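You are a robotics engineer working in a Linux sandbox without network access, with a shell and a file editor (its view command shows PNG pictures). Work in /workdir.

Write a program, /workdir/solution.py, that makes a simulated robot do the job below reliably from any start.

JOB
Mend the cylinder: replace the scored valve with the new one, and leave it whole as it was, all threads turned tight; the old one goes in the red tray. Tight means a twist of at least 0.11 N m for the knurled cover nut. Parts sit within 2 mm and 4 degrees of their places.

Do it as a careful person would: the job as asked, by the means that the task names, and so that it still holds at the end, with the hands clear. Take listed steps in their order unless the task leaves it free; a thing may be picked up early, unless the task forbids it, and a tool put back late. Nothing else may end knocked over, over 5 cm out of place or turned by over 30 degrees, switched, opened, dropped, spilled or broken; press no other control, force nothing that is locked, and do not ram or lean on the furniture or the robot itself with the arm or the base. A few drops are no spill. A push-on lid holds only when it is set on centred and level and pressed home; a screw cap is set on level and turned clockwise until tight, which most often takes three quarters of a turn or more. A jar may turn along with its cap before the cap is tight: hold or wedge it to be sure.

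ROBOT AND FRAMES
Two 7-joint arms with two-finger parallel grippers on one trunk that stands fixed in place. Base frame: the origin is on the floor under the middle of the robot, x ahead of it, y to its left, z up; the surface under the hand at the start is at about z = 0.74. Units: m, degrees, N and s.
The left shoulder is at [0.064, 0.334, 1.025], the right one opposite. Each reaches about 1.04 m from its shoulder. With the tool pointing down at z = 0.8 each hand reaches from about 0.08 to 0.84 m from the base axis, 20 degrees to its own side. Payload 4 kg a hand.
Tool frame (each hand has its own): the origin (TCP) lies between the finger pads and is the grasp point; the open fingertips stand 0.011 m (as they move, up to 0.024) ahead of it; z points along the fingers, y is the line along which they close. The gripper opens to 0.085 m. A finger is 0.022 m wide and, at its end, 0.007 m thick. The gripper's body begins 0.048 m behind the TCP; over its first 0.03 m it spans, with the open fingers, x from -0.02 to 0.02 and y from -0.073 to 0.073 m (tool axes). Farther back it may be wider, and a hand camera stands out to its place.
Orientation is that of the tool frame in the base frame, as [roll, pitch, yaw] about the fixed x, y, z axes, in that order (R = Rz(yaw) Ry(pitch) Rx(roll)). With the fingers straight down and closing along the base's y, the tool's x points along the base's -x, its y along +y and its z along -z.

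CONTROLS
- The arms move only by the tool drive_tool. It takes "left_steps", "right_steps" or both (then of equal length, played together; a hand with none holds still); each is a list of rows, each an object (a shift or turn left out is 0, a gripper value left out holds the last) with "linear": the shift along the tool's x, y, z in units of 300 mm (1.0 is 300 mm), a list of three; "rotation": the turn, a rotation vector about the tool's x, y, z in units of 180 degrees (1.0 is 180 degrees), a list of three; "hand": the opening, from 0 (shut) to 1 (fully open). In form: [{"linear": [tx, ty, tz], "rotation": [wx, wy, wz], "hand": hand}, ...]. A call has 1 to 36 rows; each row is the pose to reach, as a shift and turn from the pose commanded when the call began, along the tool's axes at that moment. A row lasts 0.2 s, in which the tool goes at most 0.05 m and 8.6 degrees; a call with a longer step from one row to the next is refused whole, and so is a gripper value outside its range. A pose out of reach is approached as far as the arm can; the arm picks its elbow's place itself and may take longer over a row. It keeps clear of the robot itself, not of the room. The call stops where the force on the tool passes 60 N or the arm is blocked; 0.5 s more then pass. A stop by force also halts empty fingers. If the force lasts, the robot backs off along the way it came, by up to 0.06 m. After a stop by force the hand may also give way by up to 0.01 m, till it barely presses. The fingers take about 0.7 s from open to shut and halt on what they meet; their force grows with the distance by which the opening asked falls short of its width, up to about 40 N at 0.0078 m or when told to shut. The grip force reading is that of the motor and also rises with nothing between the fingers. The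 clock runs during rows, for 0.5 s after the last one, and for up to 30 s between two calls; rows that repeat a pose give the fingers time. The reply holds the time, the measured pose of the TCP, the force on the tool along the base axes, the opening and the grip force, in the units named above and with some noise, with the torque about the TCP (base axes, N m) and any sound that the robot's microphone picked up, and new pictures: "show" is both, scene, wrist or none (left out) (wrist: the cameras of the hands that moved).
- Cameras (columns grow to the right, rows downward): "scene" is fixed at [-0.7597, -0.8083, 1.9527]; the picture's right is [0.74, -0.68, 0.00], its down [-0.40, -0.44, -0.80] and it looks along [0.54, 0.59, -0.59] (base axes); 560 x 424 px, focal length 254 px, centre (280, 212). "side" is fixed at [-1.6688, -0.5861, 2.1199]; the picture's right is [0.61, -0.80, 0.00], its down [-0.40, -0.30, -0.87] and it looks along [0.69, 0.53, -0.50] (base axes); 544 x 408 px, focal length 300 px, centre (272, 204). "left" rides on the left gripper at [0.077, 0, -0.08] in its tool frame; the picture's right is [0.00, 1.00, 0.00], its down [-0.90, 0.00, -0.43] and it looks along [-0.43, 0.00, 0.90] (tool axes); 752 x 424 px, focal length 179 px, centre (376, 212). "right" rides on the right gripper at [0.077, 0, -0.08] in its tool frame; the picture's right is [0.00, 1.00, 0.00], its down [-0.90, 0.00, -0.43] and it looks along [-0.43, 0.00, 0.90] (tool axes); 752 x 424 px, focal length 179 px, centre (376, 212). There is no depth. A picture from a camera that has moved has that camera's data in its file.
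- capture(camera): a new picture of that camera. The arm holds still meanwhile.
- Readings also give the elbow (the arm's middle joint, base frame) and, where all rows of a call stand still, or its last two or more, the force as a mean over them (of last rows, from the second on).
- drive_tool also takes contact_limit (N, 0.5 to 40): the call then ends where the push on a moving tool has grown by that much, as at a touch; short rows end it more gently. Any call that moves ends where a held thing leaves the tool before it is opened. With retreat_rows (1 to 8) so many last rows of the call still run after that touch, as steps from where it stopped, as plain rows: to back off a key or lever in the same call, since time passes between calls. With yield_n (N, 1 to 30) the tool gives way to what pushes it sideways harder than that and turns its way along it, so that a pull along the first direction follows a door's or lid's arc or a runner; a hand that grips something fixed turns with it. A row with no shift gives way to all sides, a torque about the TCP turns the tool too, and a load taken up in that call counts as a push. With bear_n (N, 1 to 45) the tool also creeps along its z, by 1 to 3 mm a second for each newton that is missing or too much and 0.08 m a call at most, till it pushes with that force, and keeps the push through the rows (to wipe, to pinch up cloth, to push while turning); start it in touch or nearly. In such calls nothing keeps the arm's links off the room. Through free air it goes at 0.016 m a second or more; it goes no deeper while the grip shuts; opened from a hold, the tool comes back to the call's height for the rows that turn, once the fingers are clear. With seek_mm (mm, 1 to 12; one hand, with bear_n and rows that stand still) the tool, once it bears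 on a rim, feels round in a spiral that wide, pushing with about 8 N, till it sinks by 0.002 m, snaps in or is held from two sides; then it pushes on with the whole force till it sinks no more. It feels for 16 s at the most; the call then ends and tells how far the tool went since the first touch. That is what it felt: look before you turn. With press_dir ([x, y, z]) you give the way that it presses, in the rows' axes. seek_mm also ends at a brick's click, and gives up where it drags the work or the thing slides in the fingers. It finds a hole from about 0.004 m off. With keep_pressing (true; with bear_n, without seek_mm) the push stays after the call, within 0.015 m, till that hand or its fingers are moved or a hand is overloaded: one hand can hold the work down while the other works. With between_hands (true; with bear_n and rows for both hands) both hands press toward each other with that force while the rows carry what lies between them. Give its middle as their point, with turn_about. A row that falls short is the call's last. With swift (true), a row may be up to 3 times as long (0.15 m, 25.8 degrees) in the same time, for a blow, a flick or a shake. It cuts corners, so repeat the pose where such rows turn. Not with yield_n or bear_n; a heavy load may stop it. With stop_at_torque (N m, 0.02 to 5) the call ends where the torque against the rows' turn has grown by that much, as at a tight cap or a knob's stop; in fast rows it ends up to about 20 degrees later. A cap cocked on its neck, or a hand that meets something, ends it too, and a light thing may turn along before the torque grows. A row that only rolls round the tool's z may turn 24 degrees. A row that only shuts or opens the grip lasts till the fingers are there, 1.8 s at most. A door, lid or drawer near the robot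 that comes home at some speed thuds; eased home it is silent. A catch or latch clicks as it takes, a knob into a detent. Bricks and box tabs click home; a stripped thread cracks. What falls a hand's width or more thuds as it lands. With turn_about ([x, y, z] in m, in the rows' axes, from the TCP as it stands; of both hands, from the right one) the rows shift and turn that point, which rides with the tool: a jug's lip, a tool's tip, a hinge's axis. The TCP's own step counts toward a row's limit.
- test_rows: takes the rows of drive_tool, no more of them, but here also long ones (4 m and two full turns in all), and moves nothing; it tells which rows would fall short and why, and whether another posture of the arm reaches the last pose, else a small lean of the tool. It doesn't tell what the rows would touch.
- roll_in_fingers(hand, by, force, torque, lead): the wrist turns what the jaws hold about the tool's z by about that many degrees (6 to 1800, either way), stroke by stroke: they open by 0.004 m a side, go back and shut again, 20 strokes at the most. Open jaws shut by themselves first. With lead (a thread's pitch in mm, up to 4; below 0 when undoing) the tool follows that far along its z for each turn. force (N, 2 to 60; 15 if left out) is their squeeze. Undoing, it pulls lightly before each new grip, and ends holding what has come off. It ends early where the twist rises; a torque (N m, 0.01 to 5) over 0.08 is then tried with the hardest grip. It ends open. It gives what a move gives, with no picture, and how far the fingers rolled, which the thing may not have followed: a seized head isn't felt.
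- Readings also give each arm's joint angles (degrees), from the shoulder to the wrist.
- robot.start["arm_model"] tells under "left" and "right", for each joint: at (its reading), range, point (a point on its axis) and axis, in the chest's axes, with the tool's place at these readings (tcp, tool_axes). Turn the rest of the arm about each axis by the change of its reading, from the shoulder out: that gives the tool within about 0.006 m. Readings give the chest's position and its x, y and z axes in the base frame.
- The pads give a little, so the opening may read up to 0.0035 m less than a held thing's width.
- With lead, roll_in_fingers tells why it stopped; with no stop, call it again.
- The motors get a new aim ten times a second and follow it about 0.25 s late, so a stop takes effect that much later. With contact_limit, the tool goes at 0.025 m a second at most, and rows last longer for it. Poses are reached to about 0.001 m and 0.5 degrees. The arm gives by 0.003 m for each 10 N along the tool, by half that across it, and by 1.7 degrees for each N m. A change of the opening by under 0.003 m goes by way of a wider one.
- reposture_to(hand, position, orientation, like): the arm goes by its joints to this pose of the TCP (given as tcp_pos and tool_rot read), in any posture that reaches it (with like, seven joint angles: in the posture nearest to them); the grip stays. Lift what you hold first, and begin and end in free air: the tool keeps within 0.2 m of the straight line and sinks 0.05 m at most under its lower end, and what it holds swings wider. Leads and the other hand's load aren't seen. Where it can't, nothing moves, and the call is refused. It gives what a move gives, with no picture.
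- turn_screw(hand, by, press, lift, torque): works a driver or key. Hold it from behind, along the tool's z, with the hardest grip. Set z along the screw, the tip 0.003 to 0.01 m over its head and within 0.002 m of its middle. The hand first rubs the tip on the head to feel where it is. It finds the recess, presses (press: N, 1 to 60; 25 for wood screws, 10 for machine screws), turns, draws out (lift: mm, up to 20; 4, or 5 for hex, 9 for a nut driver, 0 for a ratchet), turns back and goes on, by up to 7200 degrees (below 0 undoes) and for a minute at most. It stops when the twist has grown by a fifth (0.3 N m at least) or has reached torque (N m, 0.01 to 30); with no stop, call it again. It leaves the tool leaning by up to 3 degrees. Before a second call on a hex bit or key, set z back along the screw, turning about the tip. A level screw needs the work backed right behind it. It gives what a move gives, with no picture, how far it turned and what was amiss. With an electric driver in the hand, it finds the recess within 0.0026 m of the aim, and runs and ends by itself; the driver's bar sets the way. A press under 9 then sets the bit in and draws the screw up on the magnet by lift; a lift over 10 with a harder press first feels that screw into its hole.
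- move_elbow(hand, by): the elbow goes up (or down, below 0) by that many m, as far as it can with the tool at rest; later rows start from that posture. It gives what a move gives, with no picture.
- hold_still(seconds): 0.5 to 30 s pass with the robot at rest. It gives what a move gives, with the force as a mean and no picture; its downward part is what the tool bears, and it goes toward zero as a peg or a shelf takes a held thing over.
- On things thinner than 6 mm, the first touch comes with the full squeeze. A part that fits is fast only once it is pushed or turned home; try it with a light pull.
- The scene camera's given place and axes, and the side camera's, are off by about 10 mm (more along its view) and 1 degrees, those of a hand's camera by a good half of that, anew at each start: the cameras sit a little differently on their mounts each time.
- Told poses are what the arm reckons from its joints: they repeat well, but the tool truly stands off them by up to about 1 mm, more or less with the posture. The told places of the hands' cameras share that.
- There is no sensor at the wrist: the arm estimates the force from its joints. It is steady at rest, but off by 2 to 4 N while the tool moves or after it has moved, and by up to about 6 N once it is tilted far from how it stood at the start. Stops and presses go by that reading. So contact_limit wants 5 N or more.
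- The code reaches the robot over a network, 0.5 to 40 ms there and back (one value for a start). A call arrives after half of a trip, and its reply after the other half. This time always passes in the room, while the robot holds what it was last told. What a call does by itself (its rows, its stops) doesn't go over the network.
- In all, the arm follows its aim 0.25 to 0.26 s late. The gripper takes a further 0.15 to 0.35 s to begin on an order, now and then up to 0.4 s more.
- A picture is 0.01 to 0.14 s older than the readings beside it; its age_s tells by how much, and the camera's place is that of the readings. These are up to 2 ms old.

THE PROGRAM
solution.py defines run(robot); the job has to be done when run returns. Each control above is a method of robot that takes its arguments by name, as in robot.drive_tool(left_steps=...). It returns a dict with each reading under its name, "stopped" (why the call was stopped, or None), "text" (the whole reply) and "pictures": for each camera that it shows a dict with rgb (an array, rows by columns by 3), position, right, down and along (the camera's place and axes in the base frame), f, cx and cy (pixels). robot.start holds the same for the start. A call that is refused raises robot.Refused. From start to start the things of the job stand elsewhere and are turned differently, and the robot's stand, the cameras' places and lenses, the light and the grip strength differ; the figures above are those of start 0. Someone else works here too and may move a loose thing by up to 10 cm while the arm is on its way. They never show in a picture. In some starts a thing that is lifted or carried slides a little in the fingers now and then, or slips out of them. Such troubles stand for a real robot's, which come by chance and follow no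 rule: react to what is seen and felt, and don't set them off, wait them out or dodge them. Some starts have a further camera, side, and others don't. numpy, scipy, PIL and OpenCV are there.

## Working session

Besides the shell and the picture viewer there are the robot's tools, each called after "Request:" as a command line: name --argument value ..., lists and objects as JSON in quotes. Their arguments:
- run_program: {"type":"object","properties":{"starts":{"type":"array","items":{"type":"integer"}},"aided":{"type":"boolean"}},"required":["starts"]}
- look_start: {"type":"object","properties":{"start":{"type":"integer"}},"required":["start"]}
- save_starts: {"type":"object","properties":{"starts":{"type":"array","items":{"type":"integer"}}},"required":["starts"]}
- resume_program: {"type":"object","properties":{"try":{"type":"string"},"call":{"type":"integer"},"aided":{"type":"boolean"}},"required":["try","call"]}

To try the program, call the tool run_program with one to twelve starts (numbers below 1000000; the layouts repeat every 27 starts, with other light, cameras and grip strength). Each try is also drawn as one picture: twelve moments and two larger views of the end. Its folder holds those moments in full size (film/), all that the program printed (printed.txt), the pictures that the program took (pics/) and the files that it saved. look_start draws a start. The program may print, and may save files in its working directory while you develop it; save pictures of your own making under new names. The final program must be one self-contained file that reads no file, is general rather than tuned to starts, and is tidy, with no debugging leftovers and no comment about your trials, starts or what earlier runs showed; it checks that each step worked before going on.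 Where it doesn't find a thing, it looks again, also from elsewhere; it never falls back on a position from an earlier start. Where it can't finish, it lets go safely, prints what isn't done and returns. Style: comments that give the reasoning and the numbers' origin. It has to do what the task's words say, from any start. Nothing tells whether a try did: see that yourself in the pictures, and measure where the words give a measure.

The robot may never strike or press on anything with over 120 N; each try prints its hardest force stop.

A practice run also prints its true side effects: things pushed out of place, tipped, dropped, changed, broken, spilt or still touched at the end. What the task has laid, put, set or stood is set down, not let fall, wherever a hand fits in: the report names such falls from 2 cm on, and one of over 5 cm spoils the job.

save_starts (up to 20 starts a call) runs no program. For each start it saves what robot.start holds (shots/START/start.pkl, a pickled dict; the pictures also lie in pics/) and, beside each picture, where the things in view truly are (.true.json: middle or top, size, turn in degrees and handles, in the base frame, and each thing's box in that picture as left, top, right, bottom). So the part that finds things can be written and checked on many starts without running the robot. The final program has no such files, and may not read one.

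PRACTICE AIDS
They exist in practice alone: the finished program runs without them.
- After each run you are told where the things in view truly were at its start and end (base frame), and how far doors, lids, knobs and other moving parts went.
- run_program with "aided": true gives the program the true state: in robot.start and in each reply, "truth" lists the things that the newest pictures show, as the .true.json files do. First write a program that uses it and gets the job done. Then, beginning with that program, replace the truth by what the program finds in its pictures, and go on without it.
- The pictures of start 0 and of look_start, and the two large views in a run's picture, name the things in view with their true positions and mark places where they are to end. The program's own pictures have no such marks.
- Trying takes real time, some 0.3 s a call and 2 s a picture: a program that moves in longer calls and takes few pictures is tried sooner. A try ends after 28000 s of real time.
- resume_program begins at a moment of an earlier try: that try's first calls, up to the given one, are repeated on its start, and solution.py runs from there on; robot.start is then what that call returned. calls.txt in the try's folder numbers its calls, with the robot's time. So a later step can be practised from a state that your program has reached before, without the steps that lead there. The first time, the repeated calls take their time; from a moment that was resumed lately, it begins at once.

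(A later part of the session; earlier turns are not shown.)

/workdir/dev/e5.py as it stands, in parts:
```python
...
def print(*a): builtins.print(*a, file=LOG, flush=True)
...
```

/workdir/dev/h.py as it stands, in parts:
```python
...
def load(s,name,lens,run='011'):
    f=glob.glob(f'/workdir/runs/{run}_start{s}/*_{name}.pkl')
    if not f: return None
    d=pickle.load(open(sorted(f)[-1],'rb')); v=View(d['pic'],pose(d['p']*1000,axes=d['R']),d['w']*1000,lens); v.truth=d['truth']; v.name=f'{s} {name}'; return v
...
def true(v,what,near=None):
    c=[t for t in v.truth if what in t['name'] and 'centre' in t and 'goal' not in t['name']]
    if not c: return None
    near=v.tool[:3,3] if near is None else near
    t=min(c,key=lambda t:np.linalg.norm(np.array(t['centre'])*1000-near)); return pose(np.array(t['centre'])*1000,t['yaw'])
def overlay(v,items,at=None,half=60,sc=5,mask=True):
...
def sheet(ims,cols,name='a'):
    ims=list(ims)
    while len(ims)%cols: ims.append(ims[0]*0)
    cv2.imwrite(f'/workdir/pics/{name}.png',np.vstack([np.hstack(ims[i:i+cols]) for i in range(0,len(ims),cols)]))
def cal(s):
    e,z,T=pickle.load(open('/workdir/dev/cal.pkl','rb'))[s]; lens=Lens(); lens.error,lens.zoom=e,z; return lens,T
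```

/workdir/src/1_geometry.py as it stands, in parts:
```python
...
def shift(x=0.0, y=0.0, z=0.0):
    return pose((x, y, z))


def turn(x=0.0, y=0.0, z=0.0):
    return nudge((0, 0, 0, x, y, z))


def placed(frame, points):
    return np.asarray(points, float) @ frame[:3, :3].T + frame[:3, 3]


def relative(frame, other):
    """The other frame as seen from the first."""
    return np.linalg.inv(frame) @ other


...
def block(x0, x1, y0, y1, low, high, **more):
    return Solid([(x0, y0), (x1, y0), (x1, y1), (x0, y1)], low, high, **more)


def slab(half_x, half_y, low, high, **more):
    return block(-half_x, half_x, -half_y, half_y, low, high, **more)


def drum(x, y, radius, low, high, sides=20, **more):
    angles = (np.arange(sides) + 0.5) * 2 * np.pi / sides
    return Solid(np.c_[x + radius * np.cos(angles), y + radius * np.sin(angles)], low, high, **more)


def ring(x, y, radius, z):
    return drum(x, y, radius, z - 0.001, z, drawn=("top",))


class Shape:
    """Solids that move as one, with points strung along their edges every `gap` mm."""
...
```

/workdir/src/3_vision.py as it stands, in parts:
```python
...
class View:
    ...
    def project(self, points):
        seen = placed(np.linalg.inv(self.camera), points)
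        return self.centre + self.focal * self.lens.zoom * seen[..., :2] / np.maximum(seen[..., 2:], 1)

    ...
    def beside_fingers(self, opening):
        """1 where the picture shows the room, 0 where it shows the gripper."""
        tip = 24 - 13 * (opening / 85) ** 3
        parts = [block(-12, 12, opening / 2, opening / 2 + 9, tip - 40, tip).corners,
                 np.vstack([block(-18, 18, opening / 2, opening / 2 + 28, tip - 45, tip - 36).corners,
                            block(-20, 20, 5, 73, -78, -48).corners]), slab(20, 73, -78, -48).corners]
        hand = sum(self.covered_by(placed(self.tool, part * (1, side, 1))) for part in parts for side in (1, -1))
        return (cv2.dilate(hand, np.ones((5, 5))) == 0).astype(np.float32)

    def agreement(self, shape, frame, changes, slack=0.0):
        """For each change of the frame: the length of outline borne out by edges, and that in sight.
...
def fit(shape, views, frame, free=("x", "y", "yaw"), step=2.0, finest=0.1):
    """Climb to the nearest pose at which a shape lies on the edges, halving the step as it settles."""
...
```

View /workdir/pics/a.png

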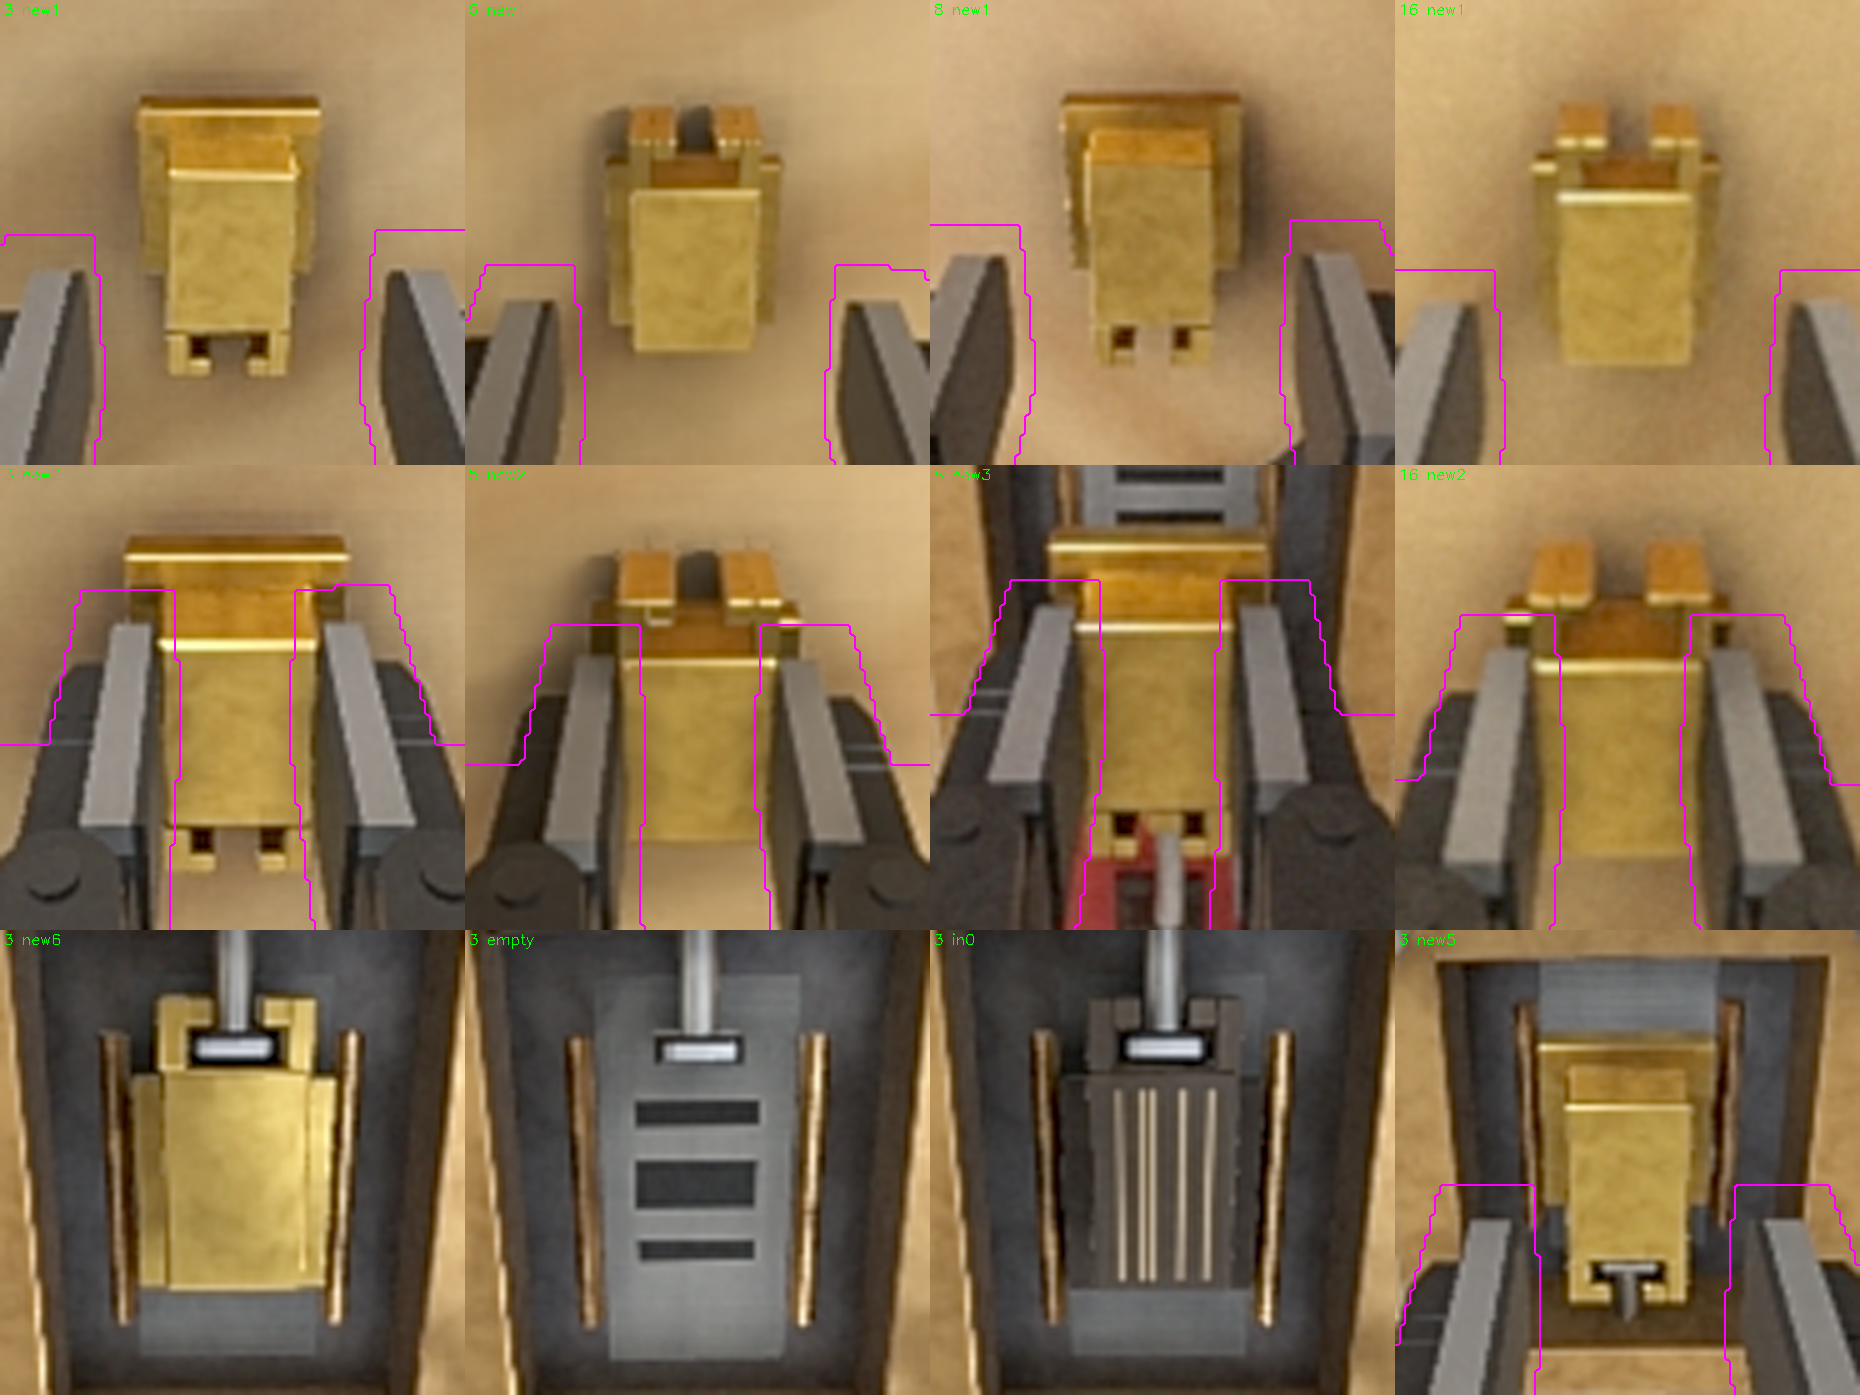

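View /workdir/pics/b.png

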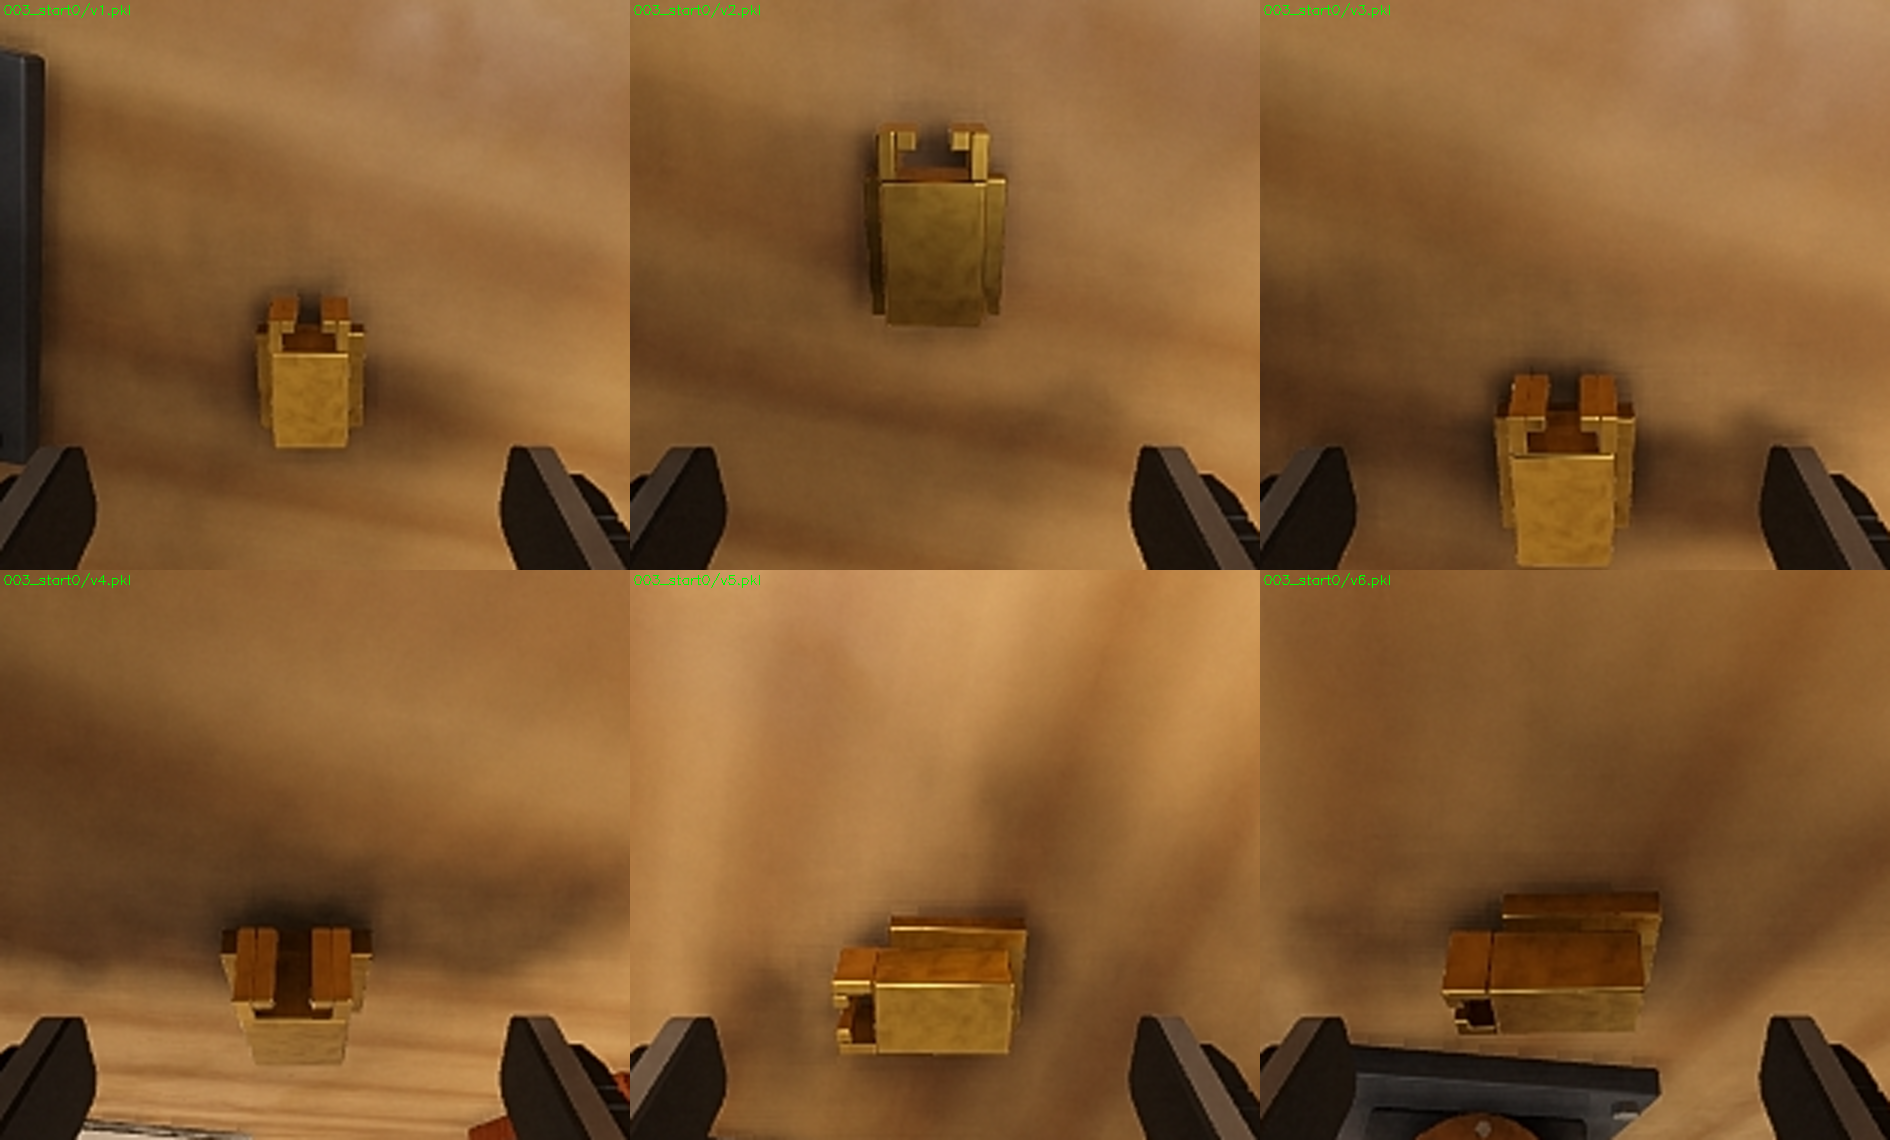

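```bash
cd /workdir && python3 - <<'E'
import re
s=open('src/3_vision.py').read()
s=s.replace("""        tip = 24 - 13 * (opening / 85) ** 3
        parts = [block(-12, 12, opening / 2, opening / 2 + 9, tip - 40, tip).corners,
                 np.vstack([block(-18, 18, opening / 2, opening / 2 + 28, tip - 45, tip - 36).corners,
                            block(-20, 20, 5, 73, -78, -48).corners]), slab(20, 73, -78, -48).corners]
""","""        tip, gap = 24 - 13 * (opening / 85) ** 2.5, opening / 2
        parts = [block(-11, 11, gap, gap + 8, tip - 40, tip).corners,
                 block(-11, 11, gap, gap + 15, tip - 40, tip - 16).corners,
                 block(-19, 19, gap, gap + 28, -78, tip - 38).corners, slab(20, 73, -90, -60).corners]
""").replace("np.ones((5, 5))","np.ones((3, 3))")
open('src/3_vision.py','w').write(s)
E
cat > dev/u3.py <<'E'
exec(open('dev/h.py').read())
def valve(a):
    f0,fw,fh,bl,bw,top,ae,ai,h0,hi,az=a
    return Shape([block(f0,bl,-fw,fw,0,fh),slab(bl,bw,fh,top)]+[block(x,ae,*sorted((s*y0,s*y1)),az,top) for s in(1,-1) for x,y0,y1 in((bl,ai,bw),(h0,hi,ai))],gap=1)
def cover(a):
    hx,hy,t,hr,br,bt,pr,pt,pi=a
    return Shape([slab(hx,hy,0,t),drum(0,0,br,t,bt,sides=6),drum(0,0,pr,bt,pt),ring(0,0,pi,pt)]+[ring(x,y,hr,t) for x,y in STUDS],gap=2)
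def nut(a): return Shape([drum(0,0,a[0],0,a[1]),ring(0,0,a[2],a[1])])
def tune(make,a,groups,fixed=()):
    a=np.array(a,float)
    for st in (.6,.4,.2,.1):
        sh=make(a); groups=[(V,fit(sh,V,T,step=1)[0]) for V,T in groups]
        def tot(a):
            sh=make(a); b,n=sum(v.agreement(sh,T,np.eye(4)[None]) for V,T in groups for v in V); return (b/n)[0]
        cur=tot(a)
        for i in range(len(a)):
            if i in fixed: continue
            for d in (-st,st):
                while True:
                    b=a.copy(); b[i]+=d; q=tot(b)
                    if q>cur: a,cur=b,q
                    else: break
        print(a,cur)
    return make(a),groups
def G(what,names,dx,z,SS=(2,3,5,6,8,16)):
    out=[]
    for s in SS:
        lens,C=cal(s)
        for ns in names:
            V=[load(s,n,lens) for n in ns]; T=true(V[0],what)@shift(dx); T[2,3]=z; out.append((V,T))
    return out
ims=[]
sh,g=tune(valve,[-19,15,5,15,10,20,24,7,21,3.3,5],G('new valve',[('new1','new0','new2')],-2.5,740),fixed=(5,))
ims+=[overlay(V[0],[(sh,T)],half=46,sc=5) for V,T in g[:4]]
sh,g=tune(cover,[48,40,6,3.5,13.86,20,6,26,4],G('chest cover',[('cov5','cov6','cov7')],0,740))
ims+=[overlay(V[1+i%2],[(sh,T)],half=77,sc=3) for i,(V,T) in enumerate(g[:4])]
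sh,g=tune(nut,[7.5,12,3],G('nut',[('get0',),('get1',),('get2',)],0,740),fixed=(1,))
ims+=[overlay(V[0],[(sh,T)],half=15,sc=15) for V,T in g[:4]]
sheet(ims,4)
E
python3 dev/u3.py
```

```text
[-19.   15.    5.6  15.   10.   20.   23.4   7.   21.    2.7   6.8] 0.34041727
[-19.   15.    5.6  15.   10.   20.   23.4   7.4  20.6   3.1   8.4] 0.35935575
[-19.2  15.    6.   15.   10.   20.   23.4   7.4  20.6   3.1   8.4] 0.36264235
[-19.3  15.    6.1  15.   10.   20.   23.5   7.3  20.6   3.1   8.4] 0.36387905
[48.   40.    6.    3.5  12.06 19.4   4.2  26.6   4.6 ] 0.5542795
[48.   40.    6.    3.5  12.06 20.2   4.2  26.2   4.2 ] 0.55831766
[48.   40.2   6.2   3.7  12.06 20.2   4.2  26.4   4.4 ] 0.55977577
[48.   40.1   6.1   3.6  12.06 20.1   4.3  26.3   4.4 ] 0.5605411
[ 7.5 12.   3. ] 0.68065494
[ 7.9 12.   3. ] 0.692793
[ 7.9 12.   3.2] 0.69672567
[ 7.9 12.   3.1] 0.69685096
```

View /workdir/pics/a.png

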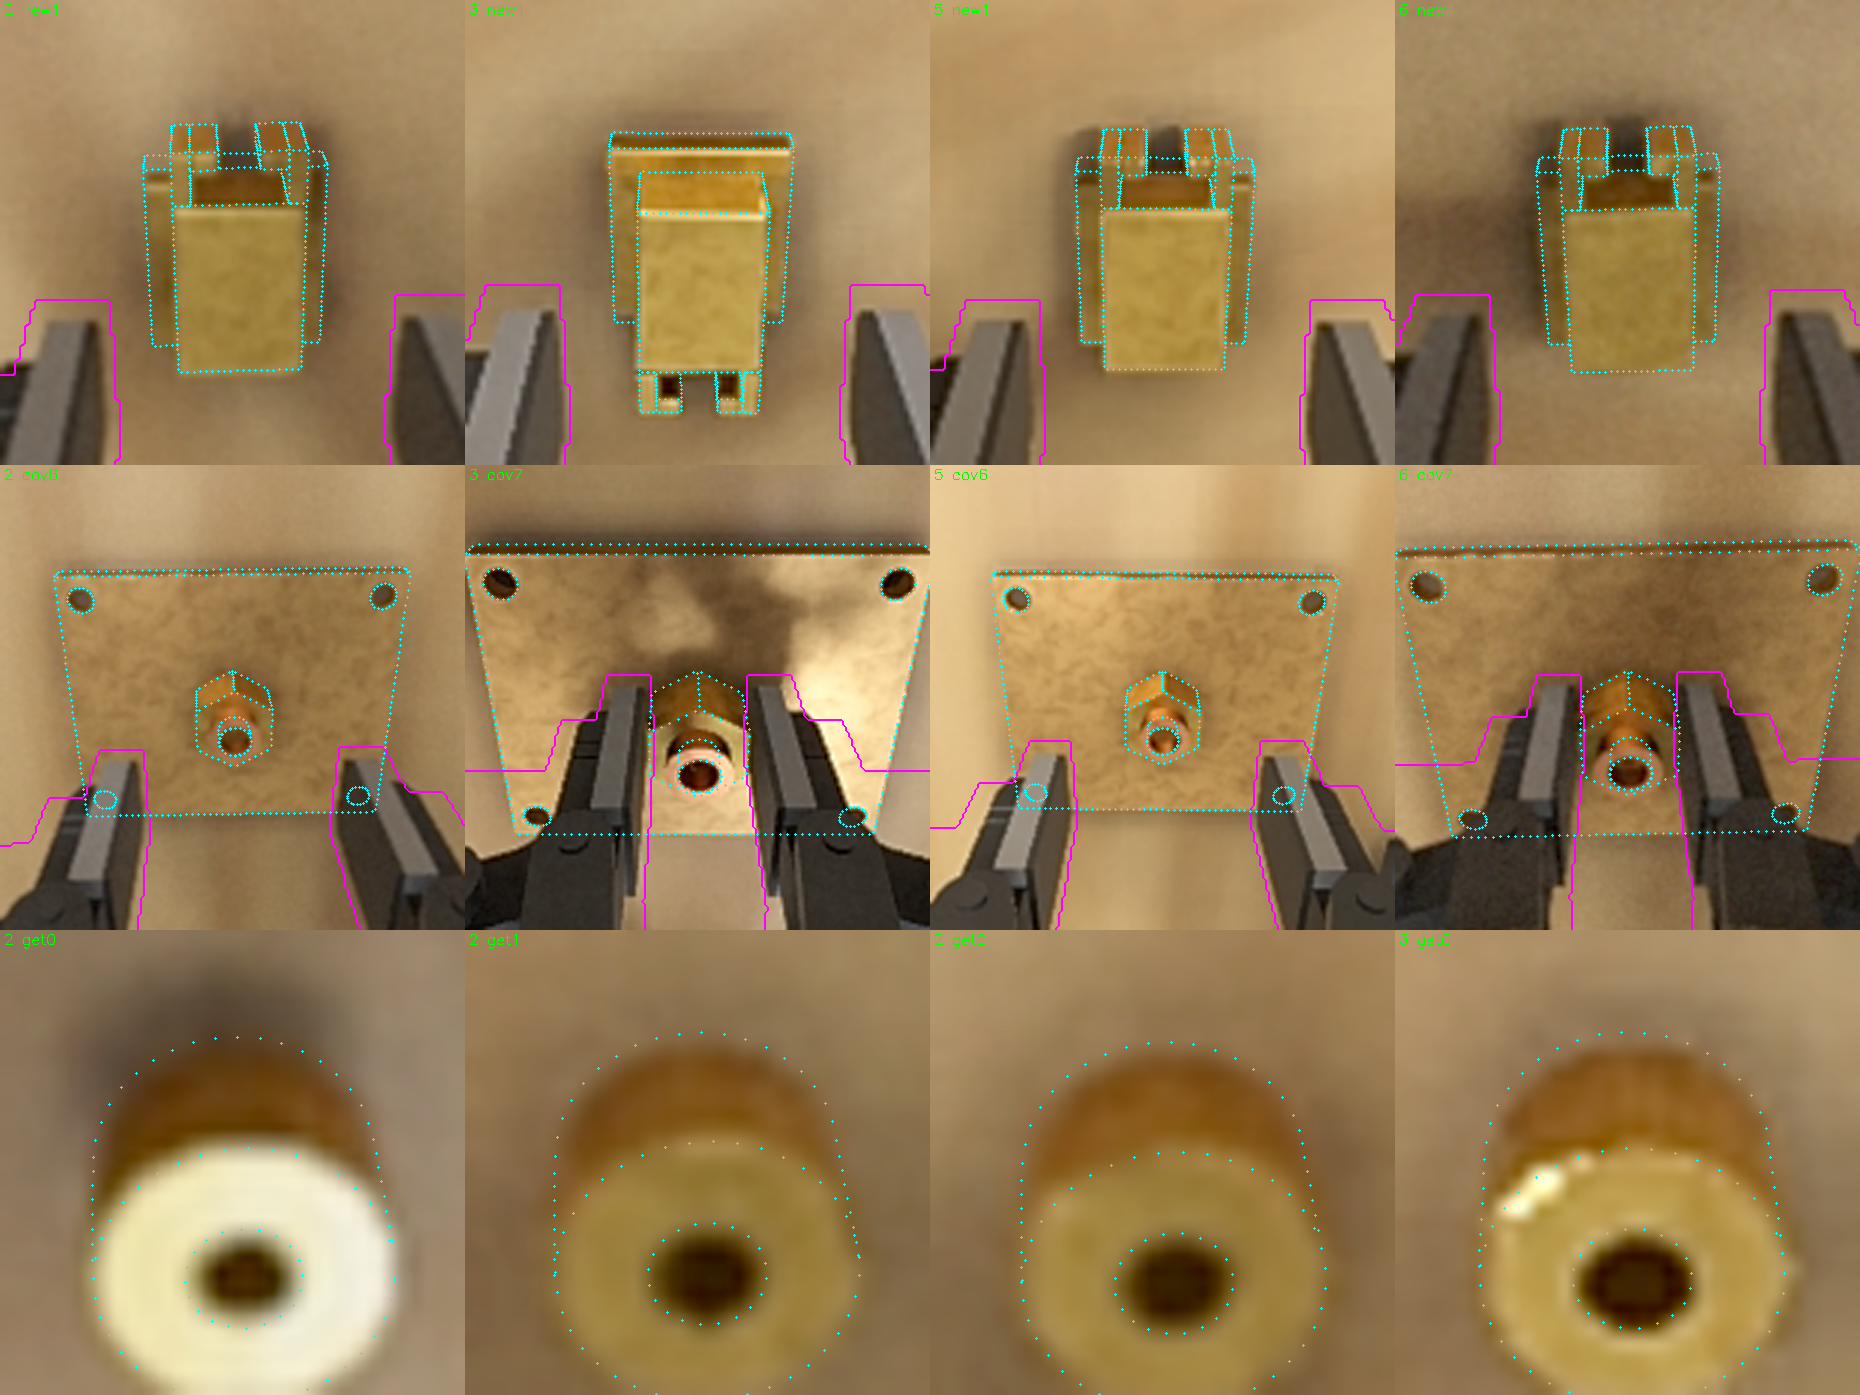

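```bash
cd /workdir && sed -n '/^def tune/,/return make/p' dev/u3.py >> dev/h.py && cat >> dev/h.py <<'E'
def plan(v,T,z,half,res):
    g=np.arange(-half,half,res)+res/2; X,Y=np.meshgrid(g,-g)
    uv=v.project(placed(T,np.dstack([X,Y,X*0+z]))).astype(np.float32)
    im=cv2.remap(np.ascontiguousarray(v.rgb[...,::-1]),uv[...,0],uv[...,1],cv2.INTER_CUBIC); im=(255*(im/255.)**.6).astype(np.uint8)
    st=10 if half>40 else 5
    for a in range(-half,half+1,st):
        for b in range(-half,half+1,st): cv2.drawMarker(im,(int((a+half)/res),int((half-b)/res)),(255,255,0) if a%50 or b%50 else (0,0,255),0,5 if a%50 or b%50 else 11,1)
    return im
E
cat > dev/u4.py <<'E'
exec(open('dev/h.py').read())
lens,C=cal(3); L=lambda n:load(3,n,lens)
side=C@shift(z=60)@turn(x=90)
sheet([plan(L('empty'),C,72,50,1/6),plan(L('empty'),C,94,100,1/3),plan(L('empty'),C,87,50,1/6),plan(L('survey1'),C,8,150,1/2),plan(L('cal6'),side,0,150,1/2),plan(L('survey2'),side,0,150,1/2)],3)
sheet([overlay(L(n),[(None,C@shift(z=60))],half=100,sc=3,mask=False) for n in('cal5','survey1','cal2')],3,'b')
E
python3 dev/u4.py
```

```text
(no output)
```

View /workdir/pics/a.png

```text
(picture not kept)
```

View /workdir/pics/b.png

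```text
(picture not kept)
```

```bash
cd /workdir && cat > dev/u5.py <<'E'
exec(open('dev/h.py').read())
def rod(x0,x1,r,z): return drum(0,0,r,x0,x1,frame=shift(z=z)@turn(y=90))
def chest(a):
    fz,py,p0,p1,p2,ix,iy,c0,c1,cy,cz,bx,by,bz,br,rz,re=a
    top=dict(drawn=('top',))
    return Shape([block(x0,x1,-py,py,fz-.01,fz,**top) for x0,x1 in((-p0,p0),(p1,p2),(-p2,-p1))]
      +[block(*sorted((s*ix,s*47)),-iy,iy,8,94,**top) for s in(1,-1)]+[block(-47,47,*sorted((s*iy,s*39)),8,94,**top) for s in(1,-1)]+[slab(47,39,8,70,drawn=())]
      +[block(c0,c1,-cy,cy,cz-8,cz,**top),slab(bx,by,0,bz,**top),rod(c1,re,2.5,rz)]+[ring(x,y,br,14) for x,y in CORNERS*(64,48)],gap=2)
g=[]
for s in (2,3,5,6,8,16):
    lens,C=cal(s); g+=[([load(s,n,lens)],C) for n in('empty','old1','new3')]
sh,g=tune(chest,[72,10,4,9,13,36,28,19,21.5,5.5,89,75,57.5,8,5,84,85],g)
for V,T in g: print(V[0].name,relative(cal(int(V[0].name.split()[0]))[1],T)[:2,3],end='; ')
sheet([overlay(V[0],[(sh,T)],at=T@shift(z=80),half=100,sc=3) for V,T in g[3:6]],3)
E
python3 dev/u5.py
```

```text
[72.   9.4  3.4  9.  12.4 36.  28.  19.6 22.1  4.3 90.2 75.  58.1  8.   5.  83.4 85.6] 0.56338996
[72.   9.4  3.4  9.  12.4 36.  28.  20.  22.1  4.3 90.6 75.  58.1  8.   5.  83.  85.6] 0.56542236
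[72.   9.4  3.4  9.2 12.4 36.  28.  20.  22.1  4.3 90.4 74.8 58.1  8.4  5.2 83.  85.8] 0.5661648
[71.9  9.4  3.4  9.2 12.3 36.1 28.  20.  22.1  4.5 90.5 74.8 57.9  8.9  5.2 82.8 85.8] 0.5670404
2 empty [0.25 0.  ]; 2 old1 [ 0.12 -0.  ]; 2 new3 [0.37 0.5 ]; 3 empty [-0.25 -0.  ]; 3 old1 [-0.13 -0.38]; 3 new3 [0.   0.38]; 5 empty [0.13 0.12]; 5 old1 [-0.13 -0.25]; 5 new3 [0.12 0.25]; 6 empty [-0.12 -0.  ]; 6 old1 [-0.25  0.13]; 6 new3 [-0.13 -0.12]; 8 empty [-0.12 -0.12]; 8 old1 [-0.5  0. ]; 8 new3 [-0.37  0.13]; 16 empty [-0.12 -0.  ]; 16 old1 [-0.13 -0.37]; 16 new3 [-0.   -0.25]; 
```

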